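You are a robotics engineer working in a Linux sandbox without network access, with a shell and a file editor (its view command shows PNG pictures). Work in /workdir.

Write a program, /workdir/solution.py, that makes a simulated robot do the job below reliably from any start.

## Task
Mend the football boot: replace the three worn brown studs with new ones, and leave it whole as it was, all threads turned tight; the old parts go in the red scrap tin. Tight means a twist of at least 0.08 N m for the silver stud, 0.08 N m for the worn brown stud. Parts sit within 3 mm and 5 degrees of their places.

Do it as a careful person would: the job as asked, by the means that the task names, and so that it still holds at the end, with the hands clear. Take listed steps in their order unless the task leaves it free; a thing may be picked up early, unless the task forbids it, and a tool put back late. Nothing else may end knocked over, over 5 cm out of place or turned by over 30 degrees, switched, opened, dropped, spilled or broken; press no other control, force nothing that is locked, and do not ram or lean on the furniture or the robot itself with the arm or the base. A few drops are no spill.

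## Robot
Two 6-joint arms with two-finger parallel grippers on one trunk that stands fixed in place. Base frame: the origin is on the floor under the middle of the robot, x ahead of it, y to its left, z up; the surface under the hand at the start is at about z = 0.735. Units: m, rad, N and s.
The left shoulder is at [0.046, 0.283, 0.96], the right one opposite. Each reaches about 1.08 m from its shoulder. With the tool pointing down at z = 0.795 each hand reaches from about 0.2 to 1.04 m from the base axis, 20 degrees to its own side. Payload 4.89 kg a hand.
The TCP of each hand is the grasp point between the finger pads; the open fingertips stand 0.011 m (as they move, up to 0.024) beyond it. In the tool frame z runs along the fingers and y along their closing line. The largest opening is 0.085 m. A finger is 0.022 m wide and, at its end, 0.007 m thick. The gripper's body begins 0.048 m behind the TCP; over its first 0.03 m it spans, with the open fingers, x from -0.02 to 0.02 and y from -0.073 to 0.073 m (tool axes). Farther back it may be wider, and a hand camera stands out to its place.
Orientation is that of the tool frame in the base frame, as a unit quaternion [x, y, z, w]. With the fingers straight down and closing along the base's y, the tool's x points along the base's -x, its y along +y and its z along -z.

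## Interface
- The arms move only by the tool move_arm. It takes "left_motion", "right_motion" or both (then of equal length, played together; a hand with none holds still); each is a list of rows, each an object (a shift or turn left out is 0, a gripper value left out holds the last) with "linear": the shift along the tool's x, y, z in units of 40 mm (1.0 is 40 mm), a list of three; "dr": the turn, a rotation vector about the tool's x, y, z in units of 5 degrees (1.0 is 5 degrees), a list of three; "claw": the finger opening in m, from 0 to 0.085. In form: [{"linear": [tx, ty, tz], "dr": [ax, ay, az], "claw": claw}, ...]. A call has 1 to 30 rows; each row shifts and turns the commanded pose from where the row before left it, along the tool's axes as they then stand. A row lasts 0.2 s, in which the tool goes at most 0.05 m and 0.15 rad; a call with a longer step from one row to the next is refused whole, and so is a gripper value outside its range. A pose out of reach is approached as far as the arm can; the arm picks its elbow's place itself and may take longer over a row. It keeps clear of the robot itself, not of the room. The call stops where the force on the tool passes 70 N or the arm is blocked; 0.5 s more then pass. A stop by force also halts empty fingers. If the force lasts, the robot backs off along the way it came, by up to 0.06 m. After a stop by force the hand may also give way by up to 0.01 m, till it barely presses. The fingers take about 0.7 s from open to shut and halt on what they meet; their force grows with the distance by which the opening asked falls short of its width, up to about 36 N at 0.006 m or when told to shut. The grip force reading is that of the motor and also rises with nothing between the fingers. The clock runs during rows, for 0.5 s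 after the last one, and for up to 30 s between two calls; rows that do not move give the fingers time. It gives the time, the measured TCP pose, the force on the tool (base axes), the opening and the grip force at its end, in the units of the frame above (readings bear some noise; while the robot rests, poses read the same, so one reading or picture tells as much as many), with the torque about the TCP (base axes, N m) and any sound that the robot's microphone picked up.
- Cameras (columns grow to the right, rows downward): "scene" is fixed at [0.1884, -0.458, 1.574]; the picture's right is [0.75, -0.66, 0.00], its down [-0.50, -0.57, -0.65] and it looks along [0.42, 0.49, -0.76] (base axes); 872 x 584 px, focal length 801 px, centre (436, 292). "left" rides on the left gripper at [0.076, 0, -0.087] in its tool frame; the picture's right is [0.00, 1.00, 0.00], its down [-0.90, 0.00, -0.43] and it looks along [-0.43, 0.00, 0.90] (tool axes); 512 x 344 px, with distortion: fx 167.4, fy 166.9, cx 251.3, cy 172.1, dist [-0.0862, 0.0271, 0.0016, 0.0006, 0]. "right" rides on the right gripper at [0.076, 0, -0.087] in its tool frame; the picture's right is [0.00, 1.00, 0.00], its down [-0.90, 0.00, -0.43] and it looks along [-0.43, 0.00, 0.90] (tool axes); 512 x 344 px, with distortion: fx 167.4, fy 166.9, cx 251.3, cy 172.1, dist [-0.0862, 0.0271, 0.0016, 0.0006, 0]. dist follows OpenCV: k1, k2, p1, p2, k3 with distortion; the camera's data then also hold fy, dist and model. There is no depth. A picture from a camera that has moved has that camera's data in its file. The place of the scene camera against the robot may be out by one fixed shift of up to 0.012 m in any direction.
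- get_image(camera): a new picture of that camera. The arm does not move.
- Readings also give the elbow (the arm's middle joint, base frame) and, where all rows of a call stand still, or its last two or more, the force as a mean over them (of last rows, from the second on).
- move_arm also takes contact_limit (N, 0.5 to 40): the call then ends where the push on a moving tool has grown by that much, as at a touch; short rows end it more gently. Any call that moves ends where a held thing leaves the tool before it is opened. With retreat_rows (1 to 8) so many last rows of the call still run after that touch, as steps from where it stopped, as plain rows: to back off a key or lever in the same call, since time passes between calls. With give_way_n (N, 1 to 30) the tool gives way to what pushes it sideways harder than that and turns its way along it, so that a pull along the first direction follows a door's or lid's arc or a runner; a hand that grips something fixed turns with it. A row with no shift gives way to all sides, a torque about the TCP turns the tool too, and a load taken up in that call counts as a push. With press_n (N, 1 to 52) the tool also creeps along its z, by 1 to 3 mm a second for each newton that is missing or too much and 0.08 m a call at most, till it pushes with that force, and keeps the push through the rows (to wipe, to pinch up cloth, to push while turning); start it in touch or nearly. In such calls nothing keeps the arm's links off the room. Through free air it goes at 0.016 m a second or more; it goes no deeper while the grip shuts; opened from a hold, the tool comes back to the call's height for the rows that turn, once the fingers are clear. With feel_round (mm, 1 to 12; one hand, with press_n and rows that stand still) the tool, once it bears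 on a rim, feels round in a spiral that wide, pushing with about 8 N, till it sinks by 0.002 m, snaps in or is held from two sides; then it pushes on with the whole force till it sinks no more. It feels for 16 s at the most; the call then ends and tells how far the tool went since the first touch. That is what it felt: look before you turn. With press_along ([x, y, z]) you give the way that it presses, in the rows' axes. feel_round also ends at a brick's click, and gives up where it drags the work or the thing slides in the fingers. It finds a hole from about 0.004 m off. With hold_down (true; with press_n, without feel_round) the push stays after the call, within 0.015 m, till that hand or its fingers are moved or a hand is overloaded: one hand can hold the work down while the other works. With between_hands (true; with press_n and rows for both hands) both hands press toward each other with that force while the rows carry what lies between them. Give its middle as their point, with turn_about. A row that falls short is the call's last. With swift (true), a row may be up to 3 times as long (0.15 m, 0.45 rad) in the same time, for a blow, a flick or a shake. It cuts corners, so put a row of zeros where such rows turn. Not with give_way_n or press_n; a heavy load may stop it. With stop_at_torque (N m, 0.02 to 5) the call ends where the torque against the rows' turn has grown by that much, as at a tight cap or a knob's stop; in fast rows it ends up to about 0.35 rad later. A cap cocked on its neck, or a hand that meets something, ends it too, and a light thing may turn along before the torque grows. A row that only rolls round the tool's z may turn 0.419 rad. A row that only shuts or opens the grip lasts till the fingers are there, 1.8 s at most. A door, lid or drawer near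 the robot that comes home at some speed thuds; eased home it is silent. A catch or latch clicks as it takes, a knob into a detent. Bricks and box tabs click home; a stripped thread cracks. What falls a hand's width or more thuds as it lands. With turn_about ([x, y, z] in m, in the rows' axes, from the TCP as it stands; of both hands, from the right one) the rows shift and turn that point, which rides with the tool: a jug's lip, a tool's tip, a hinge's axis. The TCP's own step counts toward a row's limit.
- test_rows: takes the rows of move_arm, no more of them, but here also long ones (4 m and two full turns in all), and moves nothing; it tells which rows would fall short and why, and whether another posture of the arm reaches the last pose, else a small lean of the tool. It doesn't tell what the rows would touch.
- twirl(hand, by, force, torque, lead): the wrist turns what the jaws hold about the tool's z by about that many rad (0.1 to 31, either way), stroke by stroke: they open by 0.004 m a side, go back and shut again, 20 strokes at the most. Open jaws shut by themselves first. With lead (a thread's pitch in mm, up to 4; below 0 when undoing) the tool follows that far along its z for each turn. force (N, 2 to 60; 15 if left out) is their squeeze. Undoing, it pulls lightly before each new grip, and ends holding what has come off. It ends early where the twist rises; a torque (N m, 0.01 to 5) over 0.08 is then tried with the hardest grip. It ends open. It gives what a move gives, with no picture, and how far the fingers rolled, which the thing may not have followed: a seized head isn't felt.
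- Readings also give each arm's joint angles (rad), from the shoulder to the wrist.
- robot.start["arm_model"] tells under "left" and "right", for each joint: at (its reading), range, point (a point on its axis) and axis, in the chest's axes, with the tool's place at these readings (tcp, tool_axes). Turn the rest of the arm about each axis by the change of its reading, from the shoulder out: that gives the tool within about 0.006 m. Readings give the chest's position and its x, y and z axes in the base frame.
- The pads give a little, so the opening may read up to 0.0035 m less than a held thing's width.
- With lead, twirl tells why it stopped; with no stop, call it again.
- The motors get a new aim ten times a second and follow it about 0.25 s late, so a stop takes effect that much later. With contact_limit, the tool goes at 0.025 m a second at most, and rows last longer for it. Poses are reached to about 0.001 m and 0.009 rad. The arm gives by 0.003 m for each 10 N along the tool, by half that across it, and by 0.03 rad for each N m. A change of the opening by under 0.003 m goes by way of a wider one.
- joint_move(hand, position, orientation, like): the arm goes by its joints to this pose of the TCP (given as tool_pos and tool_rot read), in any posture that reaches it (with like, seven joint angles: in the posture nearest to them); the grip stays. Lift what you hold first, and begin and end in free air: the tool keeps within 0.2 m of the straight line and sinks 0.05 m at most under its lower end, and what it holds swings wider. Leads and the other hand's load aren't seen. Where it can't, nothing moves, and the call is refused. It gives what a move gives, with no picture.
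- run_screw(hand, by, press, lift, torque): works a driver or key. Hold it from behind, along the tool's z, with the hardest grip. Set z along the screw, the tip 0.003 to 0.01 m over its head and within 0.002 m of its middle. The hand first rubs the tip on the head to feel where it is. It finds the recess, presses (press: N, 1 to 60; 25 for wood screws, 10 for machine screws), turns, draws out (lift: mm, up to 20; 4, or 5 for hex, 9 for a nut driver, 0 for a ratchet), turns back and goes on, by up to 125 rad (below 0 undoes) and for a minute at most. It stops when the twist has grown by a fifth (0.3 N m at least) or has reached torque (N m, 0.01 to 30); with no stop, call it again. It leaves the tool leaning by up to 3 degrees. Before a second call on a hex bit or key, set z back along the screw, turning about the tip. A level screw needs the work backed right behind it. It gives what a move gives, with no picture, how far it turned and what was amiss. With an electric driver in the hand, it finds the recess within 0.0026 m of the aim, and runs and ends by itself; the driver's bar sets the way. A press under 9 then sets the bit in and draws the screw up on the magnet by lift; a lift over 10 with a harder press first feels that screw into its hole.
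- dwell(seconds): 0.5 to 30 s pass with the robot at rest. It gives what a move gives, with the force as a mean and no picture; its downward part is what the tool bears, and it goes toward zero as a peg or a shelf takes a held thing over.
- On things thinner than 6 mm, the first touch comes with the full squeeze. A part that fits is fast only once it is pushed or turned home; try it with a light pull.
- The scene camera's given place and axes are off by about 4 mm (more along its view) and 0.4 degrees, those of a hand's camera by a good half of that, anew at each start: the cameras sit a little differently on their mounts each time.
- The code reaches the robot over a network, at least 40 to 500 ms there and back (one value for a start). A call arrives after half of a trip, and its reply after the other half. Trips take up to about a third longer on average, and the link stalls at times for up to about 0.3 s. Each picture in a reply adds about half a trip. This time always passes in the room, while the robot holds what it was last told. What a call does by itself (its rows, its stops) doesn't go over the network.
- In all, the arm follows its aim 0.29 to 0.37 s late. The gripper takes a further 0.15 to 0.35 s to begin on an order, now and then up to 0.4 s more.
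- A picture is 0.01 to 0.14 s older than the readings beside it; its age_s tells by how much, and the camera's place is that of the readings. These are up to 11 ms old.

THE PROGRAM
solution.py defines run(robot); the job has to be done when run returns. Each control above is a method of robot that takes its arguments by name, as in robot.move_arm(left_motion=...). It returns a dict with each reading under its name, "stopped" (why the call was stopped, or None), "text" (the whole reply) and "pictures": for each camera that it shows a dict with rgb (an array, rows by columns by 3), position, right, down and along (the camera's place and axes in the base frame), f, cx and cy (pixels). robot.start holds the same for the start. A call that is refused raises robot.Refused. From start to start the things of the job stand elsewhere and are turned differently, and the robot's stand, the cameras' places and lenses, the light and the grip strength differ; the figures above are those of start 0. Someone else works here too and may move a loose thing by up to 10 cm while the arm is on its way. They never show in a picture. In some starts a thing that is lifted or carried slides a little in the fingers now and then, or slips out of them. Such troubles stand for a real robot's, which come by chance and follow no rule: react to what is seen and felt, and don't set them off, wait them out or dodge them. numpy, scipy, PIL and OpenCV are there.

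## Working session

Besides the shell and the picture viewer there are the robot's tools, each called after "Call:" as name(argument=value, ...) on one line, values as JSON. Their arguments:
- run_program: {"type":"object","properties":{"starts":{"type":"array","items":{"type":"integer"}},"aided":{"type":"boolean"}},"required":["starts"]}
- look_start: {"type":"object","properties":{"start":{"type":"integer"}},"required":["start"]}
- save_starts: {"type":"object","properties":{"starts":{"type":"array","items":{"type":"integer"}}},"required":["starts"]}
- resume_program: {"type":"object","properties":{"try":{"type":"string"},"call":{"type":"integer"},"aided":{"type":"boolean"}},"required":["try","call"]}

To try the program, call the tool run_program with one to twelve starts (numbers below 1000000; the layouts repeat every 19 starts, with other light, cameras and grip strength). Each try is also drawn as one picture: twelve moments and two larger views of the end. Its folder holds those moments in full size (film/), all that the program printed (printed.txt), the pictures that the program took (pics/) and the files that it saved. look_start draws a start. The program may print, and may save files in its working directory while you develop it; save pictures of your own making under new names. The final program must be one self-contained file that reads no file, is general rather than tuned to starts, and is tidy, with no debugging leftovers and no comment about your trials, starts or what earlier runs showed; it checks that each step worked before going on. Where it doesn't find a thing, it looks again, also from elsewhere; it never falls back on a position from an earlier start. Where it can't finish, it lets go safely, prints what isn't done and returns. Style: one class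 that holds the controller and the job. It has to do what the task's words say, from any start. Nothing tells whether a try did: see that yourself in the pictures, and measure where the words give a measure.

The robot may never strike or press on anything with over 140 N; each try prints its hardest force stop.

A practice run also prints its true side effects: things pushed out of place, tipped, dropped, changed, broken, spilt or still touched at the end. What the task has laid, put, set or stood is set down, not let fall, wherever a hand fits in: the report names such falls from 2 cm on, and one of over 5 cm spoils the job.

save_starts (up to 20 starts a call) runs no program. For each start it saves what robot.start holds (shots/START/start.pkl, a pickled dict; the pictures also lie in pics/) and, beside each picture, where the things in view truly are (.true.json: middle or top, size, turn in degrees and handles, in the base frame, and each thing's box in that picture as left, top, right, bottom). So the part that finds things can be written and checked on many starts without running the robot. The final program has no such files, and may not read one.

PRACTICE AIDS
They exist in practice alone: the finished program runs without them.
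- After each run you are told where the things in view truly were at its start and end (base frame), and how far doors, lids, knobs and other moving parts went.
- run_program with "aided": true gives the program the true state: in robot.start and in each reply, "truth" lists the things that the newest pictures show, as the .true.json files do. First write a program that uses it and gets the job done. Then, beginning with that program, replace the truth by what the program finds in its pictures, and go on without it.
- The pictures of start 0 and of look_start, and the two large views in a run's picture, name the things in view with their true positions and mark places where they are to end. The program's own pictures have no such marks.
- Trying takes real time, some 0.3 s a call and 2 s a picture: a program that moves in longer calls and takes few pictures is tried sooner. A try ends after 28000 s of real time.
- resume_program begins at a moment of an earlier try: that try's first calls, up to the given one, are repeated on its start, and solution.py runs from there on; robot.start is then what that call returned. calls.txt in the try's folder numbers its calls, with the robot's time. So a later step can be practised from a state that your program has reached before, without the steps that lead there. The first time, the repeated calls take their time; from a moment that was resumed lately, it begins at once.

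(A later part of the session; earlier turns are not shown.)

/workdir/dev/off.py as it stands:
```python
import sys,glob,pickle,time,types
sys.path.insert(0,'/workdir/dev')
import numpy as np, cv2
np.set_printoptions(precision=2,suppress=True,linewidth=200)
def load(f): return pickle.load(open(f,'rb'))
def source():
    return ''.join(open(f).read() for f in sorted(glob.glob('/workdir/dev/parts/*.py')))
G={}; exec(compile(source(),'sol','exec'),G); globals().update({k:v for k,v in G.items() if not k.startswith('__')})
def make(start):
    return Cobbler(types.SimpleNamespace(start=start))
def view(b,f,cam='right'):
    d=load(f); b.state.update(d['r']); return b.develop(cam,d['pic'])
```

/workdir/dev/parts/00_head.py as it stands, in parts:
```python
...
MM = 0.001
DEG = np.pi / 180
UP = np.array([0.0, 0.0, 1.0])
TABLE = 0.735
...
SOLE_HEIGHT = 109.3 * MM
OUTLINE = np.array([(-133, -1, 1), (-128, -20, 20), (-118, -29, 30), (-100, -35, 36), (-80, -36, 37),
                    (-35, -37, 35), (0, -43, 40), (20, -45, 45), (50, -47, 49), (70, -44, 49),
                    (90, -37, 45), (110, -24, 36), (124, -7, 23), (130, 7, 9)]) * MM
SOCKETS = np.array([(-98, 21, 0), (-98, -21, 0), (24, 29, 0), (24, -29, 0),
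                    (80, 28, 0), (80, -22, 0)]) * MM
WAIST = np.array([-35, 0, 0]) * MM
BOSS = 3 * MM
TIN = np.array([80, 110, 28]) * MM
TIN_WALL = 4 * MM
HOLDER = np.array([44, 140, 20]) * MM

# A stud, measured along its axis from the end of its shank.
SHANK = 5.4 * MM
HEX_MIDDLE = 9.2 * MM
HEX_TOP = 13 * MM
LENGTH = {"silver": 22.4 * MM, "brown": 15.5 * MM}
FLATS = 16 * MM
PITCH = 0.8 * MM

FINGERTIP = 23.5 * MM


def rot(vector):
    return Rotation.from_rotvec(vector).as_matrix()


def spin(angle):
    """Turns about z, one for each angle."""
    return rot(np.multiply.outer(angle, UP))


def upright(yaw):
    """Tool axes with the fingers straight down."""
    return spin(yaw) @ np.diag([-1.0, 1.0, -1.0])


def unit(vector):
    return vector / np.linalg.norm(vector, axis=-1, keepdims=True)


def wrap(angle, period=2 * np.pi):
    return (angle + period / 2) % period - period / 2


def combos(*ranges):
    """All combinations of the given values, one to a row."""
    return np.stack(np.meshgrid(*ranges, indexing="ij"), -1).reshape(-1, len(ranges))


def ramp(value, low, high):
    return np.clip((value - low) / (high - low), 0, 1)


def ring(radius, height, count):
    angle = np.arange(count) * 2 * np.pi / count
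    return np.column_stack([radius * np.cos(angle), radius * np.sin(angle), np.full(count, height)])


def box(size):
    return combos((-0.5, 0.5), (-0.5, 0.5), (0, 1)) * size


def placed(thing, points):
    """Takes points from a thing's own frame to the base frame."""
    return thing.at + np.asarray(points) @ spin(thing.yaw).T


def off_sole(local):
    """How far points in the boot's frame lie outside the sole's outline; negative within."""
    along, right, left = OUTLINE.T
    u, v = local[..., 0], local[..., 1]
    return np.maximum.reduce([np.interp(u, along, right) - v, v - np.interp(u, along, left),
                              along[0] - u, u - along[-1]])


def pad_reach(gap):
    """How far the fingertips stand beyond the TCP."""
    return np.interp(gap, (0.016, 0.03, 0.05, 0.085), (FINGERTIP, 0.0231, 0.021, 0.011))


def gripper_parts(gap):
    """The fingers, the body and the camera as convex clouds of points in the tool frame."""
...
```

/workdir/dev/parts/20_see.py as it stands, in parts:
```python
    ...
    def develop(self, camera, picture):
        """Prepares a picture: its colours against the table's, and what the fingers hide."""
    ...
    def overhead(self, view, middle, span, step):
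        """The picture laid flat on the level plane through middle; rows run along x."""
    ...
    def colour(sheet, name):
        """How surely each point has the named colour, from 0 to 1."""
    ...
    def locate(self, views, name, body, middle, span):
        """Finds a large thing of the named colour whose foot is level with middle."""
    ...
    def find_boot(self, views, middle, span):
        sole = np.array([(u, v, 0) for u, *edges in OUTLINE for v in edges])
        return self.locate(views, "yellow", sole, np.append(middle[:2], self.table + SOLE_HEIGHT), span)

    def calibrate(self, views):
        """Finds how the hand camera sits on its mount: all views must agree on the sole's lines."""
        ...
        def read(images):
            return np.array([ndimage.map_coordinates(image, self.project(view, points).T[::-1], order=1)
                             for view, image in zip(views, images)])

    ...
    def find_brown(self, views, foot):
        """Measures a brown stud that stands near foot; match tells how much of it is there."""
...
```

```bash
cd /workdir; cut -c1-330 runs/010_start0/printed.txt | head -40; echo; cut -c1-330 runs/011_start0/printed.txt | tail -32
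```

```text
-- dz0.0010 t 194.5 p [0.5564, -0.1301, 0.8752] rv [ -0.16   0.   149.87] F [0.0, -0.3, 2.7] M [-0.01, -0.01, -0.01] gap 0.016 35.1  [] [-0.28, -0.42, 1.72]
OFF (0.001, 0)
-- dz-0.0050 t 195.6 p [0.5564, -0.1302, 0.8753] rv [ -0.16   0.   149.73] F [1.0, 0.8, -10.8] M [0.01, -0.06, 0.02] gap 0.016 35.9  [] 
-- go t 196.8 p [0.5566, -0.1301, 0.8754] rv [  0.31   0.31 149.87] F [-2.6, 0.1, -22.3] M [0.0, 0.02, -0.03] gap 0.016 35.4  [] 
-- fix t 197.9 p [0.557, -0.1305, 0.8788] rv [  0.62   0.47 149.87] F [-2.4, 0.4, -23.5] M [0.01, 0.06, -0.01] gap 0.016 35.4  [] 
-- go t 199.3 p [0.5569, -0.1305, 0.8789] rv [  0.31   0.31 149.87] F [-5.3, -3.4, -3.7] M [-0.06, 0.13, -0.04] gap 0.016 35.4 stopped in row 3 (right hand): the force on the tool changed by as muc [] 
   T silver stud [0.556, -0.13, 0.858] -90.0 0 [0.846, 0.869]
-- dz0.0015 t 201.0 p [0.5569, -0.1305, 0.879] rv [  0.     0.31 149.87] F [-10.9, -4.5, 0.1] M [-0.13, 0.24, 0.03] gap 0.016 36.2  [] [-10.6, -4.07, -0.07]
   T silver stud [0.556, -0.13, 0.858] -90.0 0 [0.846, 0.869]
OFF (0.002, 0)
-- dz-0.0050 t 202.1 p [0.5569, -0.1305, 0.879] rv [  0.     0.16 149.87] F [-7.5, -3.3, -12.0] M [-0.12, 0.14, -0.01] gap 0.016 35.6  [] 
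-- go t 203.2 p [0.557, -0.1305, 0.879] rv [  0.16   0.16 149.87] F [-12.1, -4.2, -10.8] M [-0.06, 0.19, 0.03] gap 0.016 36.2  [] 
-- fix t 204.4 p [0.5569, -0.1305, 0.8791] rv [  0.16   0.16 149.98] F [-13.6, -6.4, -12.6] M [-0.06, 0.33, 0.04] gap 0.016 35.8  [] 
-- go t 205.5 p [0.5569, -0.1306, 0.8791] rv [  0.16   0.16 149.98] F [-3.9, -1.9, -3.8] M [-0.06, 0.11, 0.01] gap 0.016 36.1 stopped in row 2 (right hand): the force on the tool changed by as muc [] 
   T silver stud [0.556, -0.13, 0.858] -90.0 0 [0.846, 0.869]
-- dz0.0015 t 207.2 p [0.5569, -0.1306, 0.8791] rv [  0.16   0.   149.98] F [-4.6, -1.3, -1.8] M [-0.02, 0.12, 0.02] gap 0.016 35.8  [] [-4.5, -1.56, -1.34]
   T silver stud [0.556, -0.13, 0.858] -90.0 0 [0.846, 0.869]
OFF (0, 0.002)
-- dz-0.0050 t 208.3 p [0.5569, -0.1306, 0.8792] rv [  0.16   0.   149.98] F [-1.1, -0.2, -12.2] M [0.05, 0.01, 0.01] gap 0.016 35.4  [] 
-- go t 209.7 p [0.5569, -0.1305, 0.8792] rv [  0.16   0.47 149.87] F [-2.2, -7.7, -8.0] M [-0.04, 0.01, 0.01] gap 0.016 36.4  [] 
-- fix t 210.8 p [0.5568, -0.1304, 0.8793] rv [ -0.31   0.62 149.84] F [-0.2, -12.9, -9.5] M [-0.24, 0.04, 0.01] gap 0.016 35.8  [] 
-- go t 212.2 p [0.5568, -0.1304, 0.8793] rv [ -0.47   0.62 149.84] F [-3.8, 0.2, -2.5] M [-0.02, 0.09, 0.0] gap 0.016 35.5 stopped in row 3 (right hand): the force on the tool changed by as muc [] 
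   T silver stud [0.556, -0.13, 0.858] -90.0 0 [0.846, 0.869]
-- dz0.0015 t 214.0 p [0.5568, -0.1304, 0.8793] rv [ -0.62   0.62 149.84] F [-3.9, -0.6, -1.1] M [0.05, 0.1, 0.01] gap 0.016 35.2  [] [-3.78, -0.21, -1.34]
   T silver stud [0.556, -0.13, 0.858] -90.0 0 [0.846, 0.869]
OFF (0, -0.003)
-- dz-0.0050 t 215.1 p [0.5568, -0.1304, 0.8794] rv [ -0.47   0.78 149.84] F [1.9, -1.4, -10.0] M [0.02, -0.04, 0.0] gap 0.016 35.7  [] 
-- go t 216.3 p [0.5568, -0.1307, 0.8795] rv [ -0.31  -0.31 149.87] F [2.9, 5.0, -9.7] M [0.01, -0.08, -0.01] gap 0.016 35.9  [] 
-- fix t 217.4 p [0.5568, -0.1308, 0.8795] rv [ -0.16  -0.62 149.98] F [4.5, 12.7, -11.3] M [0.12, -0.13, 0.01] gap 0.016 36.1  [] 
-- go t 218.8 p [0.5568, -0.1308, 0.8795] rv [  0.    -0.78 149.98] F [0.1, 0.1, -1.6] M [0.01, 0.03, 0.03] gap 0.016 35.8 stopped in row 3 (right hand): the force on the tool changed by as muc [] 
   T silver stud [0.556, -0.13, 0.858] -90.0 0 [0.846, 0.869]
-- dz0.0015 t 220.5 p [0.5568, -0.1308, 0.8795] rv [  0.    -0.78 149.98] F [-0.2, -1.4, 2.8] M [-0.02, -0.01, -0.01] gap 0.016 35.8  [] [-0.36, -0.21, 2.62]
   T silver stud [0.556, -0.13, 0.858] -90.0 0 [0.846, 0.869]
OFF (0.005, 0)
-- dz-0.0050 t 221.7 p [0.5568, -0.1308, 0.8795] rv [  0.    -0.78 149.98] F [5.0, 3.7, -7.7] M [0.0, -0.08, -0.01] gap 0.016 35.8  [] 
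-- go t 222.8 p [0.5571, -0.1306, 0.8796] rv [  0.47   0.16 150.09] F [-12.4, -1.6, -5.3] M [0.08, 0.2, 0.04] gap 0.016 35.6  [] 
-- fix t 223.9 p [0.5573, -0.1305, 0.8796] rv [  0.93   0.62 149.73] F [-24.1, -2.8, -2.5] M [-0.04, 0.43, 0.02] gap 0.016 35.8  [] 
-- go t 225.5 p [0.5573, -0.1306, 0.8796] rv [  1.24   0.62 149.84] F [-0.7, 0.1, -0.5] M [-0.01, 0.01, 0.03] gap 0.016 36.3 stopped in row 3 (right hand): the force on the tool changed by as muc [] 
   T silver stud [0.556, -0.13, 0.858] -90.0 0 [0.846, 0.869]
-- dz0.0015 t 227.2 p [0.5573, -0.1306, 0.8796] rv [  1.09   0.78 149.84] F [-0.9, -1.1, 4.4] M [-0.01, 0.06, 0.01] gap 0.016 35.6  [] [-1.45, -0.73, 4.29]

-- go t 215.2 p [0.5566, -0.1285, 0.8791] rv [  -0.7     0.18 -174.95] F [-0.8, 0.5, 0.6] M [-0.01, -0.01, -0.01] gap 0.016 35.8  [] 
-- fix t 216.3 p [0.5576, -0.1277, 0.8791] rv [  -0.     -0.53 -174.96] F [0.2, -1.0, 0.6] M [0.0, -0.04, 0.02] gap 0.016 35.6  [] 
-- go t 218.2 p [0.5566, -0.1274, 0.876] rv [  -0.18   -0.53 -174.96] F [-0.3, 0.2, 0.0] M [-0.03, 0.01, 0.0] gap 0.016 35.6 stopped in row 6 (right hand): the force on the tool changed by as muc [] 
   T silver stud [0.555, -0.128, 0.858] -55.0 0 [0.847, 0.87]
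-- dz0.0015 t 219.9 p [0.5567, -0.1273, 0.8759] rv [  -0.     -0.53 -174.96] F [-1.1, -0.3, 3.4] M [0.02, 0.01, -0.02] gap 0.016 35.7  [] [-0.68, -0.37, 4.42]
   T silver stud [0.555, -0.128, 0.858] -55.0 0 [0.847, 0.87]
OFF (0, -0.003)
-- dz-0.0050 t 221.1 p [0.5567, -0.1271, 0.8791] rv [  -0.     -0.53 -174.96] F [-0.8, -0.3, -0.9] M [-0.01, 0.0, 0.01] gap 0.016 35.5  [] 
-- go t 222.3 p [0.5561, -0.1341, 0.8787] rv [  -0.18    0.7  -174.84] F [0.7, -0.4, -0.8] M [-0.01, 0.03, 0.03] gap 0.016 35.9  [] 
-- fix t 223.4 p [0.557, -0.1332, 0.8801] rv [  -0.     -0.53 -174.96] F [0.4, 0.0, 0.2] M [-0.04, -0.02, 0.01] gap 0.016 36.0  [] 
-- go t 225.4 p [0.5567, -0.1332, 0.8761] rv [  -0.18   -0.53 -174.96] F [0.8, 0.9, -0.1] M [0.02, -0.01, 0.03] gap 0.016 35.4 stopped in row 6 (right hand): the force on the tool changed by as muc [] 
   T silver stud [0.555, -0.133, 0.858] -55.0 0 [0.847, 0.87]
-- dz0.0015 t 227.2 p [0.5567, -0.1332, 0.876] rv [  -0.18   -0.53 -174.96] F [-0.1, -0.4, 3.2] M [0.0, -0.01, 0.02] gap 0.016 35.1  [] [-0.06, 0.09, 2.56]
   T silver stud [0.555, -0.133, 0.858] -55.0 0 [0.847, 0.87]
OFF (0.005, 0)
-- dz-0.0050 t 228.3 p [0.5569, -0.1331, 0.8799] rv [  -0.18   -0.53 -174.96] F [-0.8, 0.2, -0.6] M [-0.04, 0.04, 0.01] gap 0.016 35.7  [] 
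-- go t 229.5 p [0.5614, -0.1296, 0.8786] rv [  -0.18   -0.53 -174.96] F [-0.2, 0.1, 0.1] M [0.01, 0.01, 0.03] gap 0.016 36.0  [] 
-- fix t 230.7 p [0.562, -0.13, 0.8795] rv [  -0.      0.7  -174.84] F [-0.3, 0.3, 0.0] M [-0.01, 0.02, 0.01] gap 0.016 36.0  [] 
-- go t 232.6 p [0.5617, -0.1302, 0.8759] rv [  -0.7     0.18 -174.84] F [0.5, 0.7, 0.2] M [-0.03, 0.0, 0.0] gap 0.016 36.1 stopped in row 6 (right hand): the force on the tool changed by as muc [] 
   T silver stud [0.56, -0.13, 0.858] -55.0 0 [0.847, 0.87]
-- dz0.0015 t 234.4 p [0.5617, -0.1302, 0.8759] rv [  -0.7     0.18 -174.84] F [-0.2, -0.6, 2.7] M [0.05, 0.03, 0.01] gap 0.016 36.0  [] [-0.35, -0.21, 2.42]
   T silver stud [0.56, -0.13, 0.858] -55.0 0 [0.847, 0.87]
-- dz-0.0050 t 235.6 p [0.5615, -0.1304, 0.8801] rv [  -0.7     0.18 -174.84] F [0.6, -0.2, 0.0] M [0.01, 0.0, 0.0] gap 0.016 35.7  [] 
-- go t 236.7 p [0.5593, -0.1296, 0.8768] rv [  -0.18   -0.53 -175.41] F [-0.6, 0.2, 0.8] M [0.0, 0.0, 0.02] gap 0.016 36.2  [] 
-- fix t 237.8 p [0.5595, -0.1298, 0.8767] rv [  -0.35   -0.35 -174.84] F [-1.8, 1.8, 0.5] M [0.02, 0.07, -0.01] gap 0.016 36.0  [] 
-- feel t 243.6 p [0.5589, -0.13, 0.8754] rv [   0.7   -0.  -174.5] F [0.5, 1.0, 0.2] M [-0.01, -0.01, -0.05] gap 0.016 35.2 stopped in row 3 (right hand): it sank and bears again, or is held fro ['the right tool went since the first touch: [-0.0008, -0.0001, 0.0001]'] [-1.86, 0.51, 5.64]
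   T silver stud [0.556, -0.13, 0.858] -54.0 1 [0.846, 0.869]
6.877509117126465 stopped in row 3 (right hand): it sank and bears again, or is held from two sides; the commanded pose is now the measured one
-- claw t 245.5 p [0.5589, -0.13, 0.8754] rv [   0.87   -0.   -174.38] F [0.1, 0.1, 0.0] M [0.0, -0.02, -0.01] gap 0.0235 0.1  [] [-0.1, 0.32, -0.22]
   T silver stud [0.556, -0.13, 0.858] -54.0 0 [0.846, 0.869]
-- dw t 249.6 p [0.5589, -0.13, 0.8754] rv [   0.87   -0.   -174.38] F [-0.4, 0.1, 1.4] M [-0.03, 0.0, -0.02] gap 0.0235 0.1  [] [-0.13, 0.0, -0.14]
   T silver stud [0.556, -0.13, 0.858] -54.0 0 [0.846, 0.869]
```

```bash
cd /workdir/dev; python3 - <<'E'
s=open('parts/00_head.py').read()
i=s.index('WAIST ='); j=s.index('def rot(')
s=s[:i]+'''WAIST = np.array([-35, 0, 0]) * MM
BOSS = 3 * MM
PLATE_AT = np.array([-70, 0, 0]) * MM
PLATES = np.array([(112, 96, 9), (24, 134, 9)]) * MM
TIN = np.array([80, 110, 28]) * MM
TIN_WALL = 4 * MM
HOLDER = np.array([44, 140, 20]) * MM

# A stud, measured along its axis from the end of its shank.
SHANK = 5.4 * MM
HEX_MIDDLE = 9.2 * MM
HEX_TOP = 13 * MM
LENGTH = {"silver": 22.4 * MM, "brown": 15.5 * MM}
FLATS = 16 * MM
PITCH = 0.8 * MM / (2 * np.pi)
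LEANING = 44 * DEG

FINGERTIP = 23.5 * MM
GRIP_HEIGHT = 30.3 * MM
OPEN = 27 * MM
TIGHT = 0.15


'''+s[j:]
s=s.replace('''def upright(yaw):
    """Tool axes with the fingers straight down."""
    return spin(yaw) @ np.diag([-1.0, 1.0, -1.0])
''','''def tool_axes(yaw, pitch=0.0):
    """Fingers down and the camera's side facing yaw; pitch lifts that side."""
    return spin(yaw) @ np.diag([1.0, -1.0, -1.0]) @ rot(np.multiply.outer(pitch, (0.0, 1.0, 0.0)))
''')
s=s.replace('''def off_sole(local):''','''def within(thing, points):
    """Takes points from the base frame to a thing's own."""
    return (points - thing.at) @ spin(thing.yaw)


def block(at, yaw, size, shape="box"):
    return Record(at=np.array(at, float), yaw=yaw, size=np.array(size, float), shape=shape)


def off_sole(local):''')
s=s.replace('''def pad_reach(gap):''','''def distance(solid, points):
    """How far points lie outside an upright solid; negative within."""
    local = within(solid, points)
    x, y = np.abs(local[..., 0]) - solid.size[0] / 2, np.abs(local[..., 1]) - solid.size[1] / 2
    if solid.shape == "boot":
        side = off_sole(local) - 2 * MM
    elif solid.shape == "round":
        side = np.hypot(local[..., 0], local[..., 1]) - solid.size[0] / 2
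    elif solid.shape == "around":
        side = -np.maximum(x, y) - TIN_WALL
    else:
        side = np.where((x > 0) & (y > 0), np.hypot(x, y), np.maximum(x, y))
    over = local[..., 2] - solid.size[2]
    return np.where((side > 0) & (over > 0), np.hypot(side, over), np.maximum(side, over))


def stud_body(kind):
    """Corners of a stud about the middle of its hexagon, the shank pointing down."""
    top = 4.9 * MM if kind == "silver" else 6 * MM
    return np.vstack([ring(2.5 * MM, 0, 6), ring(9.2 * MM, SHANK, 6), ring(9.2 * MM, HEX_TOP, 6),
                      ring(top, LENGTH[kind], 12)]) - UP * HEX_MIDDLE


def pad_reach(gap):''')
open('parts/00_head.py','w').write(s)
E
cat > parts/10_class.py <<'E'
class Cobbler:
    def __init__(self, robot):
        self.robot = robot
        self.state = dict(robot.start)
        self.arms = {hand: self.measure_arm(hand) for hand in ("left", "right")}
        self.hand = self.arm = self.aim = None
        self.mount = np.zeros(6)
        self.table_tint = {}
        self.table = TABLE
        self.boot = self.tin = self.holder = self.floor_plan = None
        self.sockets, self.loose, self.in_tin = [], [], []
        self.held = None

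    # ---- The arm

    def measure_arm(self, hand):
        """Reads the lengths of an arm's links from its model."""
        model = self.state["arm_model"][hand]
        chest, axes = np.array(self.state["chest position"]), np.array(self.state["chest axes"])
        point, axis = chest + model["point"] @ axes, model["axis"] @ axes
        tcp, tool = chest + model["tcp"] @ axes, (model["tool_axes"] @ axes).T
        length = (tcp - point[5]) @ tool[:, 2]
        wrist = tcp - length * tool[:, 2]
        upper, fore, link = (np.linalg.norm(np.cross(a - b, axis[1])) for a, b in
                             ((point[1], point[3]), (point[3], point[4]), (point[5], wrist)))
        arm = Record(base=point[0], offset=(wrist - point[0]) @ axis[1], reach=upper + fore,
                     link=link, length=length, sense=np.sign(axis[6] @ tool[:, 2]), zero=0.0,
                     limit=model["range"][6][1] - 0.06)
        arm.zero = arm.sense * model["at"][6] - self.posture(tcp, tool, arm).roll
        return arm

    def posture(self, position, axes, arm=None):
        """The reach to spare, the wrist's roll and the places of the wrist joints at tool poses."""
        arm = arm or self.arm
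        wrist = position - arm.length * axes[..., 2]
        x, y, _ = np.moveaxis(wrist - arm.base, -1, 0)
        radius = np.sqrt(np.maximum(x * x + y * y - arm.offset ** 2, 1e-6))
        heading = np.arctan2(y, x) - np.arctan2(arm.offset, radius)
        side = np.stack([-np.sin(heading), np.cos(heading), 0 * heading], -1)
        link = unit(np.cross(axes[..., 2], side))
        knee = wrist - arm.link * link
        forearm = knee - arm.offset * side
        roll = np.arctan2((link * axes[..., 1]).sum(-1), -(link * axes[..., 0]).sum(-1))
        return Record(spare=arm.reach - np.linalg.norm(forearm - arm.base, axis=-1),
                      roll=wrap(arm.zero + roll), joints=np.stack([wrist, knee, forearm], -2))

    def feasible(self, position, axes):
        posture = self.posture(position, axes)
        return (posture.spare > 3 * MM) & (np.abs(posture.roll) < self.arm.limit)

    def rolled(self, position, roll):
        """Axes with the fingers straight down and the wrist at the given roll."""
        return tool_axes(0) @ spin(roll - self.posture(position, tool_axes(0)).roll)

    def leaned(self, position, axes):
        """Leans the tool back towards the shoulder as far as it takes to reach a position."""
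        hinge = unit(np.cross(position - self.arm.base, UP))
        for _ in range(25):
            if self.posture(position, axes).spare > 5 * MM:
                break
            axes = rot(2 * DEG * hinge) @ axes
        return axes

    def use(self, hand):
        self.hand, self.arm = hand, self.arms[hand]
        self.aim = self.pose()

    def reading(self, name):
        return np.array(self.state[f"{self.hand}_{name}"])

    def pose(self, hand=None):
        hand = hand or self.hand
        return (np.array(self.state[hand + "_tool_pos"]),
                Rotation.from_quat(self.state[hand + "_tool_rot"]).as_matrix())

    def path(self, start, goal, step=45 * MM):
        """Poses from one to another, rolling the way that the wrist's range allows."""
        swing = np.cross(start[1][:, 2], goal[1][:, 2])
        sine = np.linalg.norm(swing)
        swing *= np.arctan2(sine, start[1][:, 2] @ goal[1][:, 2]) / max(sine, 1e-9)
        twist = Rotation.from_matrix((rot(swing) @ start[1]).T @ goal[1]).as_rotvec()[2]
        allowed = self.posture(*goal).roll - self.posture(*start).roll
        twist = allowed + wrap(twist - allowed)
        shift = goal[0] - start[0]
        count = int(max(np.linalg.norm(shift) / step, np.hypot(np.linalg.norm(swing), twist) / 0.14)) + 1
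        return [(start[0] + shift * part, rot(swing * part) @ start[1] @ spin(twist * part))
                for part in np.arange(1, count + 1) / count]

    def follow(self, poses, claw=None, **options):
        """Runs through poses. Returns why the arm stopped early, if it did."""
        for first in range(0, len(poses), 30):
            start, rows = self.aim, []
            for position, axes in poses[first:first + 30]:
                turn = Rotation.from_matrix(self.aim[1].T @ axes).as_rotvec()
                rows.append({"linear": ((position - self.aim[0]) @ self.aim[1] / 0.04).tolist(),
                             "dr": (turn / (5 * DEG)).tolist()})
                self.aim = position, axes
            if claw is not None:
                rows[0]["claw"] = claw
            try:
                self.state.update(self.robot.move_arm(**{self.hand + "_motion": rows}, **options))
            except self.robot.Refused as reason:
                self.aim = start
                raise RuntimeError(f"a move was refused: {reason}") from reason
            stopped, reached = self.state["stopped"], self.pose()
            way = self.aim[0] - start[0]
            if stopped and "row's line" in stopped and way.any():
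                self.aim = start[0] + way * ((reached[0] - start[0]) @ way) / (way @ way), reached[1]
            elif stopped or np.linalg.norm(reached[0] - self.aim[0]) > 5 * MM:
                self.aim = reached
            if self.held and self.reading("finger_gap") < 0.6 * FLATS:
                self.held = None
                raise RuntimeError("the stud slipped out of the fingers")
            if stopped:
                return stopped
        return None

    def move(self, position, axes=None, step=45 * MM, **options):
        goal = position, self.aim[1] if axes is None else axes
        return self.follow(self.path(self.aim, goal, step), **options)

    def shift(self, rise, step=45 * MM, **options):
        return self.move(self.aim[0] + UP * rise, step=step, **options)

    def trim(self, position):
        """Takes out what is left of the arm's error in the level plane."""
        for _ in range(2):
            error = (position - self.pose()[0]) * (1, 1, 0)
            if np.linalg.norm(error) > 0.5 * MM:
                self.move(self.aim[0] + error)

    def roll(self, angle, rise=0.0, step=0.41, **options):
        """Turns about the tool's axis; positive tightens a thread."""
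        position, axes = self.aim
        count = int(abs(angle) / step) + 1
        return self.follow([(position - axes[:, 2] * rise * part, axes @ spin(angle * part))
                            for part in np.arange(1, count + 1) / count], **options)

    def grip(self, gap):
        self.follow([self.aim], claw=gap)
        return self.reading("finger_gap")

    def steady_force(self):
        self.state.update(self.robot.dwell(seconds=0.5))
        return self.reading("mean force")

    def travel(self, position, axes, claw=None):
        """Goes to a pose: straight if the way is clear, else up, across and down."""
        gap = max(claw or 0.0, self.reading("finger_gap"))
        goal = position, axes
        route = self.path(self.aim, goal, 10 * MM)
        if self.feasible(*map(np.array, zip(*route))).all() and self.room(route, gap).min() > 12 * MM:
            legs = [goal]
        else:
            for height in self.table + np.arange(180, 340, 30) * MM:
                ends = [np.append(place[:2], max(place[2], height)) for place in (self.aim[0], position)]
                legs = [(ends[0], self.leaned(ends[0], self.aim[1])), (ends[1], self.leaned(ends[1], axes))]
                if self.room(self.path(*legs, 10 * MM), gap).min() > 12 * MM:
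                    break
            if legs[0][0][2] > self.aim[0][2] + MM:
                self.move(*legs[0])
            legs = legs[1:] + [goal] * int(legs[1][0][2] > position[2])
        stopped = self.move(*legs[0], claw=claw)
        if not stopped and len(legs) > 1:
            stopped = self.move(*legs[1], step=15 * MM, contact_limit=6)
        if stopped or np.linalg.norm(self.pose()[0] - position) > 5 * MM:
            raise RuntimeError(f"the hand did not get where it was sent: {stopped}")

E
cat > parts/30_room.py <<'E'
    # ---- Room for the hand

    def solids(self, but=None):
        """All known things as upright solids."""
        sole = self.table + SOLE_HEIGHT
        foot = Record(at=self.boot.at - UP * SOLE_HEIGHT, yaw=self.boot.yaw)
        solids = [block(foot.at, foot.yaw, (0.27, 0.1, SOLE_HEIGHT), "boot")]
        solids += [block(placed(foot, PLATE_AT), foot.yaw, size) for size in PLATES]
        for socket in self.sockets:
            if socket is not but and socket.has:
                at = np.append(socket.at[:2], sole)
                solids += [block(at, 0, (19 * MM, 19 * MM, 12 * MM), "round"),
                           block(at, 0, (12 * MM, 12 * MM, LENGTH[socket.has] - 2 * MM), "round")]
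        solids += [block(np.append(stud.at[:2], stud.ground), 0, np.array([22, 22, 23]) * MM, "round")
                   for stud in self.loose if stud is not but]
        if self.holder:
            solids.append(block(self.holder.at, self.holder.yaw, HOLDER))
        if self.tin:
            solids.append(block(self.tin.at, self.tin.yaw, TIN, "around" if but is self.tin else "box"))
        return solids

    def clearance(self, points, solids):
        """Distance from the solids and from all other large things, taken as steep mounds."""
        nearest = np.full(points.shape[:-1], 0.1)
        if self.floor_plan:
            height = points[..., 2] - self.table
            mound = (height - 2.2 * self.plan_value(self.floor_plan.clutter, points)) / 2.4
            nearest = np.minimum(nearest, np.maximum(mound, height - 0.28))
        for solid in solids:
            low = points[..., 2] < solid.at[2] + solid.size[2] + 0.06
            nearest[low] = np.minimum(nearest[low], distance(solid, points[low]))
        return nearest

    def plan_value(self, layer, points):
        cells = np.rint((points[..., :2] - self.floor_plan.corner) / self.floor_plan.step).astype(int)
        return layer[tuple(np.moveaxis(cells.clip(0, len(layer) - 1), -1, 0))]

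    def room(self, poses, gap, but=None):
        """The least clearance of hand and wrist at each pose; only the pads may near the table."""
        positions, axes = map(np.array, zip(*poses))
        parts = gripper_parts(gap)
        if self.held:
            parts.insert(0, self.held.at + ring(9 * MM, 8 * MM, 6))
        cloud = np.vstack(parts)
        points = positions[:, None] + cloud @ axes.transpose(0, 2, 1)
        joints = self.posture(positions, axes).joints
        solids = self.solids(but)
        return np.minimum.reduce([self.clearance(points, solids).min(1),
                                  points[:, cloud[:, 2] < -10 * MM, 2].min(1) - self.table,
                                  self.clearance(joints, solids).min(1) - 0.06,
                                  joints[..., 2].min(1) - self.table - 0.07])

    def roomiest(self, positions, axes, cost, gap, but=None, ample=7 * MM):
        """Index and clearance of the pose with most room, less its cost; more than ample is no gain."""
        order = [i for i in np.argsort(cost) if self.feasible(positions[i], axes[i])]
        best, index, space = -np.inf, None, -np.inf
        for batch in np.array_split(order, len(order) // 40 + 1):
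            if not len(batch) or ample - cost[batch[0]] <= best:
                break
            room = self.room(zip(positions[batch], axes[batch]), gap, but)
            merit = np.minimum(room, ample) - cost[batch] + 4 * np.minimum(room - 2 * MM, 0)
            if merit.max() > best:
                best, index, space = merit.max(), batch[merit.argmax()], room[merit.argmax()]
        return index, space

    def roll_cost(self, positions, axes):
        return 0.1 * MM * np.abs(self.posture(positions, axes).roll - self.posture(*self.aim).roll)

    def unhidden(self, sheet, solids):
        """Where a sheet shows the table's level and not a solid in front of it."""
        free = sheet.shown.astype(np.uint8)
        corner = sheet.points[0, 0]
        for solid in solids:
            if solid.shape == "boot":
                body = np.array([(u, v, z) for u, *edges in OUTLINE for v in edges
                                 for z in (0.04, SOLE_HEIGHT)])
            else:
                body = box(solid.size)
            rays = placed(solid, body) - sheet.eye
            shadow = sheet.eye[:2] + rays[:, :2] * (corner[2] - sheet.eye[2]) / np.minimum(rays[:, 2:], -0.01)
            cells = np.rint((shadow - corner[:2]) / sheet.step).astype(np.int32)
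            cv2.fillConvexPoly(free, cv2.convexHull(np.ascontiguousarray(cells[:, ::-1])), 0)
        return ndimage.minimum_filter(free, 2 * round(2 * MM / sheet.step) + 1) > 0

    def map_table(self, views):
        """Maps where the table is bare, and how deep each place lies within an unknown thing."""
        sheets = [self.overhead(view, self.boot.at - UP * SOLE_HEIGHT, 0.5, 2 * MM) for view in views]
        bare = np.max([self.colour(sheet, "table") for sheet in sheets], 0) > 0.5
        points, step = sheets[0].points, sheets[0].step
        known = np.min([distance(solid, points) for solid in self.solids()], 0) < 20 * MM
        clutter = ndimage.binary_opening(np.pad(~bare & ~known, 12, constant_values=True),
                                         np.ones((15, 15)))[12:-12, 12:-12]
        depth = ndimage.distance_transform_edt(clutter) - ndimage.distance_transform_edt(~clutter)
        taken = ndimage.binary_opening(~bare, np.ones((2, 2)))
        self.floor_plan = Record(corner=points[0, 0, :2], step=step, clutter=depth * step,
                                 bare=ndimage.distance_transform_edt(~taken) * step)

    def viewpoints(self, target, count, but=None, aside=70 * MM):
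        """Poses close to a place from which the camera sees it from different sides."""
        offsets = np.array([(45 * MM, -aside), (45 * MM, aside), (100 * MM, 0)])
        yaw, which, height, pitch = combos(np.arange(0, 360, 15) * DEG, range(3),
                                           (0.055, 0.095, 0.175), (0, 20 * DEG, -20 * DEG)).T
        axes = tool_axes(yaw, pitch)
        inside = np.column_stack([offsets[which.astype(int)], height])
        positions = target - np.einsum("nij,nj->ni", axes, inside)
        eyes = positions + axes @ np.array([0.076, 0, -0.087])
        sight = target + (eyes - target)[:, None] * np.linspace(0.12, 1, 40)[:, None]
        gap = self.reading("finger_gap") if self.held else 0.0
        good = self.feasible(positions, axes)
        view = np.minimum(self.clearance(sight, self.solids(but)).min(1), 10 * MM)
        room = np.full(len(good), -1.0)
        room[good] = self.room(zip(positions[good], axes[good]), gap)
        good &= (room > 8 * MM) & (positions[:, 2] > target[2] + 0.045)
        rays, chosen, roll = unit(eyes - target), [], self.posture(positions, axes).roll
        merit = 200 * view - 8 * height - np.abs(pitch) - 2 * ramp(rays[:, 2], 0.85, 0.6)
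        last = self.posture(*self.aim).roll
        for _ in range(count if good.any() else 0):
            apart = np.min([np.linalg.norm(rays - rays[i], axis=1) for i in chosen] or [0], 0)
            score = merit + 3 * np.minimum(apart, 0.55) - 0.1 * np.abs(roll - last)
            chosen.append(np.where(good, score, -np.inf).argmax())
            last = roll[chosen[-1]]
        return [(positions[i], axes[i]) for i in chosen]

    def snap(self, camera=None):
        camera = camera or self.hand
        self.state.update(self.robot.get_image(camera=camera))
        return self.develop(camera, self.state["pictures"][camera])

    def views_from(self, poses):
        views = []
        for position, axes in poses:
            self.travel(position, axes, None if self.held else 0.0)
            views.append(self.snap())
        return views

E
cat > parts/50_job.py <<'E'
    # ---- Getting to know the bench

    def begin(self):
        """Finds the boot, chooses the hand that works on it and measures the height of the sole."""
        views = [self.develop(camera, picture) for camera, picture in self.state["pictures"].items()]
        self.boot = self.find_boot(views, np.array([0.65, 0]), 0.6)
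        near, far = sorted(self.arms, key=lambda hand: np.linalg.norm(self.arms[hand].base - self.boot.at))
        self.use(far)
        rest = self.arm.base + (0.3, self.arm.offset, 0.33)
        self.move(rest, self.rolled(rest, 0))
        self.use(near)
        for _ in range(3):
            over = self.boot.at + UP * 0.19
            self.move(over, self.leaned(over, self.rolled(over, 0)), claw=0.0)
            wide = self.snap()
            self.boot = self.find_boot([wide], self.boot.at, 0.4)
            if self.boot.match > 0.4 and np.linalg.norm((self.boot.at - over)[:2]) < 0.08:
                break
        else:
            raise RuntimeError("the boot was not found")
        waist = placed(self.boot, WAIST)
        self.move(waist + UP * 0.055, self.leaned(waist + UP * 0.055, self.rolled(waist, 0)))
        if not self.shift(-0.05, step=2 * MM, contact_limit=2):
            raise RuntimeError("the sole was not felt where it was seen")
        self.table = self.pose()[0][2] - FINGERTIP - SOLE_HEIGHT
        self.shift(0.06)
        self.boot = self.find_boot([wide], self.boot.at, 0.2)
        views = [wide] + self.circle_boot()
        self.calibrate(views)
        self.boot = self.find_boot(views, self.boot.at, 0.2)
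        self.find_sockets(views)
        self.take_stock(views)

    def circle_boot(self):
        """Four views that look down past both ends of the boot on both its sides."""
        poses = []
        for roll in np.array([2.35, 0.8, -0.8, -2.35]) * (1 if self.posture(*self.aim).roll > 0 else -1):
            over = self.boot.at + UP * 0.085
            facing = self.rolled(over, roll)[:, 0] @ spin(self.boot.yaw)[:, 0]
            over = placed(self.boot, (0.05 if facing > 0 else -0.07, 0, 0.085))
            poses.append((over, self.leaned(over, self.rolled(over, roll))))
        return self.views_from(poses)

    def find_sockets(self, views):
        """Tells the brown studs from the silver ones and sets the boot's place by them."""
        feet = SOCKETS + UP * (BOSS - SHANK)
        studs = [self.find_brown(views, foot) for foot in placed(self.boot, feet)]
        worn = np.array([stud.match > 0.35 for stud in studs])
        if worn.sum() > 1:
            seen, model = np.array([stud.at for stud in studs])[worn], feet[worn]
            spread = (seen - seen.mean(0)) @ (1, 1j, 0), (model - model.mean(0)) @ (1, -1j, 0)
            self.boot.yaw = np.angle(spread[0] @ spread[1])
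            self.boot.at = seen.mean(0) - spin(self.boot.yaw) @ model.mean(0)
        self.sockets = [Record(at=foot, has="brown" if old else "silver", tight=False, tries=0,
                               yaw=stud.yaw if old else self.boot.yaw)
                        for foot, stud, old in zip(placed(self.boot, feet), studs, worn)]

    def take_stock(self, views):
        """Finds the tin, the holder, the bare table and all that may be a loose stud."""
        middle = self.boot.at - UP * SOLE_HEIGHT
        tin = self.locate(views, "red", box(TIN), middle, 0.42)
        holder = self.locate(views, "wood", box(HOLDER), middle, 0.35)
        self.tin = tin if tin.match > 0.2 else None
        self.holder = holder if holder.match > 0.25 else None
        self.loose = []
        self.map_table(views)
        self.loose = self.spot_studs(views)

    def spot_studs(self, views):
        return []

E
cat > parts/90_run.py <<'E'

def run(robot):
    Cobbler(robot).mend()
E
cat > dbg.py <<'E'


import pickle, time, sys
np.set_printoptions(precision=4, suppress=True, linewidth=200)
class Dev(Cobbler):
    n=0; truth=None; tag=''
    def follow(self,poses,claw=None,**o):
        try:
            return super().follow(poses,claw,**o)
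        finally:
            s=self.state; h=self.hand; p,R=self.pose()
            f=sys._getframe(1); names=[]
            while f and len(names)<4:
                if f.f_code.co_name not in('move','shift','run','mend','<module>'): names.append(f.f_code.co_name)
                if f.f_code.co_name in ('run','mend'): break
                f=f.f_back
            self.log('%.0f'%s['time'],'<'.join(names),len(poses),p,'e',((p-poses[-1][0])*1000).round(1),'lean %.0f'%np.degrees(np.arccos(min(1,-R[2,2]))),'q %.2f'%s[h+'_joint angles'][6],'gap',s[h+'_finger_gap'],'F',s[h+'_wrist_force'],'Mz',s[h+'_moment'][2],o or '',(s['stopped'] or '')[:110])
    def log(self,*a):
        with open('log.txt','a') as f: print(*a,file=f)
    def snap(self,camera=None):
        v=super().snap(camera); s=self.state; self.n+=1
        if s.get('truth'): self.truth=s['truth']
        pickle.dump({'pic':dict(s['pictures'][v.camera]),'r':{k:x for k,x in s.items() if k not in('pictures','text')},'mount':self.mount,'table':self.table,'tag':self.tag,
                     'world':pickle.dumps({k:getattr(self,k) for k in('boot','tin','holder','sockets','loose','table_tint')})},open('p%03d.pkl'%self.n,'wb'))
        v.n=self.n; self.log('   PIC',self.n,self.tag)
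        return v
E
cat > x1.py <<'E'
def run(robot):
    b=Dev(robot); T=list(robot.start['truth'])
    pickle.dump(dict(robot.start),open('start.pkl','wb'))
    b.begin(); T+=b.truth
    br=np.array([t['centre'] for t in T if t['name']=='worn brown stud'])
    c=np.array([br[:,0].min()+0.022,br[:,1].min()+0.08,0])
    print('table',b.table,'boot',(b.boot.at-c)[:2]*1000,wrap(b.boot.yaw)/DEG,'mount',(b.mount*1000).round(1),[s.has for s in b.sockets])
    P={tuple(t['centre']):t for t in T if t['name']=='silver stud' and t['centre'][2]<0.8}
    b.loose=[Record(at=np.array(p),ground=b.table,t=t) for p,t in P.items()]
    for s in b.loose:
        b.tag=str((s.t['centre'],s.t['yaw'],s.t['tilt']))
        t=time.time(); V=b.viewpoints(s.at,3,s); b.log('plan',time.time()-t,b.tag)
        try: b.views_from(V)
        except RuntimeError as e: print(e)
    b.travel(b.boot.at+UP*0.1,tool_axes(np.pi))
E
cat > mk.sh <<'E'
#!/bin/bash
cd /workdir/dev; cat parts/*.py "$@" > ../solution.py; python3 -m py_compile ../solution.py
E
chmod +x mk.sh; ./mk.sh dbg.py x1.py
cat > t5.py <<'E'
from off import *
M=load('mounts.pkl'); ims=[]
for d in sorted(glob.glob('/workdir/runs/013_*'))[:6]:
    S=load(d+'/start.pkl'); T=S['truth']+load(d+'/truth.pkl'); b=make(S['start']); b.use('right'); b.mount=M[d]
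    V=[view(b,f'{d}/{n}.pkl') for n in ('w0','v0','v1','v2','v3')]
    b.boot=b.find_boot(V,np.array([0.65,-0.1]),0.3); b.find_sockets(V); t=time.time(); b.take_stock(V)
    print(b.boot,time.time()-t,b.posture(*b.pose()).roll,b.reading('joint angles')[6])
    P={tuple(t['centre']):t for t in T if t['name']=='silver stud' and t['centre'][2]<0.8}
    b.loose=[Record(at=np.array(p),ground=b.table,t=t) for p,t in P.items()]
    for s in b.loose:
        t=time.time(); vp=b.viewpoints(s.at,3,s); print(s.at,round(time.time()-t,1),[((p-s.at)*1000).round() for p,R in vp],[round(float(b.posture(p,R).roll),1) for p,R in vp])
    f=b.floor_plan
    ims.append(np.dstack([f.clutter>0,np.clip(f.bare/0.05,0,1),np.clip(f.clutter/0.1,0,1)])[::-1,::-1])
cv2.imwrite('m.png',(np.vstack([np.hstack(ims[i:i+3]) for i in range(0,6,3)])*255).astype(np.uint8))
E
python3 t5.py
```

```text
namespace(at=array([ 0.58, -0.05,  0.84]), yaw=np.float64(-1.575142973031511), score=np.float64(0.012522754643889532), match=np.float64(0.622681848646425)) 4.411360502243042 -2.343334403953514 -2.344
[0.52 0.05 0.75] 1.1 [array([71., 71., 55.]), array([-18.,  81.,  55.]), array([-83.,   4.,  55.])] [-0.2, -0.1, -1.4]
[0.6  0.11 0.75] 0.9 [array([71., 71., 55.]), array([-18.,  81.,  55.]), array([83.,  4., 55.])] [-0.2, -0.1, -0.5]
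[ 0.67 -0.16  0.75] 1.0 [array([ 45., -70.,  55.]), array([45., 70., 55.]), array([56., 62., 55.])] [0.1, 0.3, -1.6]
namespace(at=array([ 0.63, -0.1 ,  0.84]), yaw=np.float64(-1.5717408413861529), score=np.float64(0.012403170067611618), match=np.float64(0.6167356213870204)) 4.228693246841431 -2.3500733566028695 -2.349
[0.49 0.02 0.75] 1.2 [array([-18.,  81.,  55.]), array([71., 71., 55.]), array([ 62., -56.,  55.])] [-0.1, -0.2, 0.2]
[0.66 0.05 0.75] 1.1 [array([87., 50., 55.]), array([ 4., 83., 55.]), array([83.,  4., 55.])] [-0.0, 0.1, -0.6]
[0.55 0.14 0.75] 1.1 [array([-18.,  81.,  55.]), array([ 74., -38.,  55.]), array([87., 50., 55.])] [-0.0, 0.0, 0.1]
namespace(at=array([ 0.78, -0.15,  0.84]), yaw=np.float64(-1.5744731595097314), score=np.float64(0.011890100326459235), match=np.float64(0.5912237253233857)) 4.5463221073150635 -2.3537193944179147 -2.353
[ 0.67 -0.06  0.75] 1.2 [array([-18.,  81.,  55.]), array([50., 87., 55.]), array([-83.,   4.,  55.])] [-0.3, -0.6, -1.7]
[ 0.68 -0.21  0.75] 1.1 [array([ 4., 83., 55.]), array([ 25., -79.,  55.]), array([ -4., -83.,  55.])] [-0.3, 0.3, 2.6]
[ 0.64 -0.14  0.75] 1.2 [array([ 4., 83., 55.]), array([ 45., -70.,  55.]), array([38., 74., 55.])] [-0.2, 0.1, -1.8]
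namespace(at=array([ 0.68, -0.1 ,  0.84]), yaw=np.float64(-1.566347583982367), score=np.float64(0.01234579353497028), match=np.float64(0.6138826288602154)) 5.387993097305298 -2.3484282032262342 -2.349
[0.49 0.09 0.74] 1.4 [array([71., 71., 55.]), array([-18.,  81.,  55.]), array([ 74., -38.,  55.])] [-0.1, -0.0, 0.0]
[ 0.78 -0.07  0.75] 1.1 [array([ 62., -56.,  55.]), array([ 4., 83., 55.]), array([71., 71., 55.])] [-0.1, -0.1, -0.4]
[0.7  0.15 0.74] 1.0 [array([-18.,  81.,  55.]), array([ 74., -38.,  55.]), array([83., -4., 55.])] [-0.1, -0.0, 1.6]
namespace(at=array([ 0.68, -0.1 ,  0.84]), yaw=np.float64(-1.5714371280004966), score=np.float64(0.012014346350668), match=np.float64(0.5974017385673833)) 4.8070619106292725 -2.349545205041504 -2.347
[ 0.54 -0.05  0.75] 1.3 [array([ 4., 83., 55.]), array([ 45., -70.,  55.]), array([56., 62., 55.])] [0.0, 0.3, -1.3]
[ 0.6  -0.06  0.75] 1.2 [array([-18.,  81.,  55.]), array([-83.,   4.,  55.]), array([-45.,  70.,  55.])] [-0.3, -1.6, -2.6]
[0.63 0.13 0.75] 1.0 [array([87., 50., 55.]), array([ 74., -38.,  55.]), array([-18.,  81.,  55.])] [0.1, -0.0, -0.1]
namespace(at=array([ 0.58, -0.05,  0.84]), yaw=np.float64(-1.5732505874402603), score=np.float64(0.011800648094655943), match=np.float64(0.5867757997152607)) 4.928654670715332 -2.3464337615376802 -2.349
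[ 0.48 -0.09  0.75] 1.1 [array([-18.,  81.,  55.]), array([-83.,   4.,  55.]), array([-4., 83., 55.])] [-0.2, -1.6, -2.1]
[0.5  0.18 0.75] 1.1 [array([-38.,  74.,  55.]), array([50., 87., 55.]), array([79., 25., 55.])] [-0.2, -0.3, -0.6]
[0.66 0.04 0.75] 1.2 [array([ 74., -38.,  55.]), array([87., 50., 55.]), array([ 4., 83., 55.])] [-0.1, -0.0, 0.0]
```

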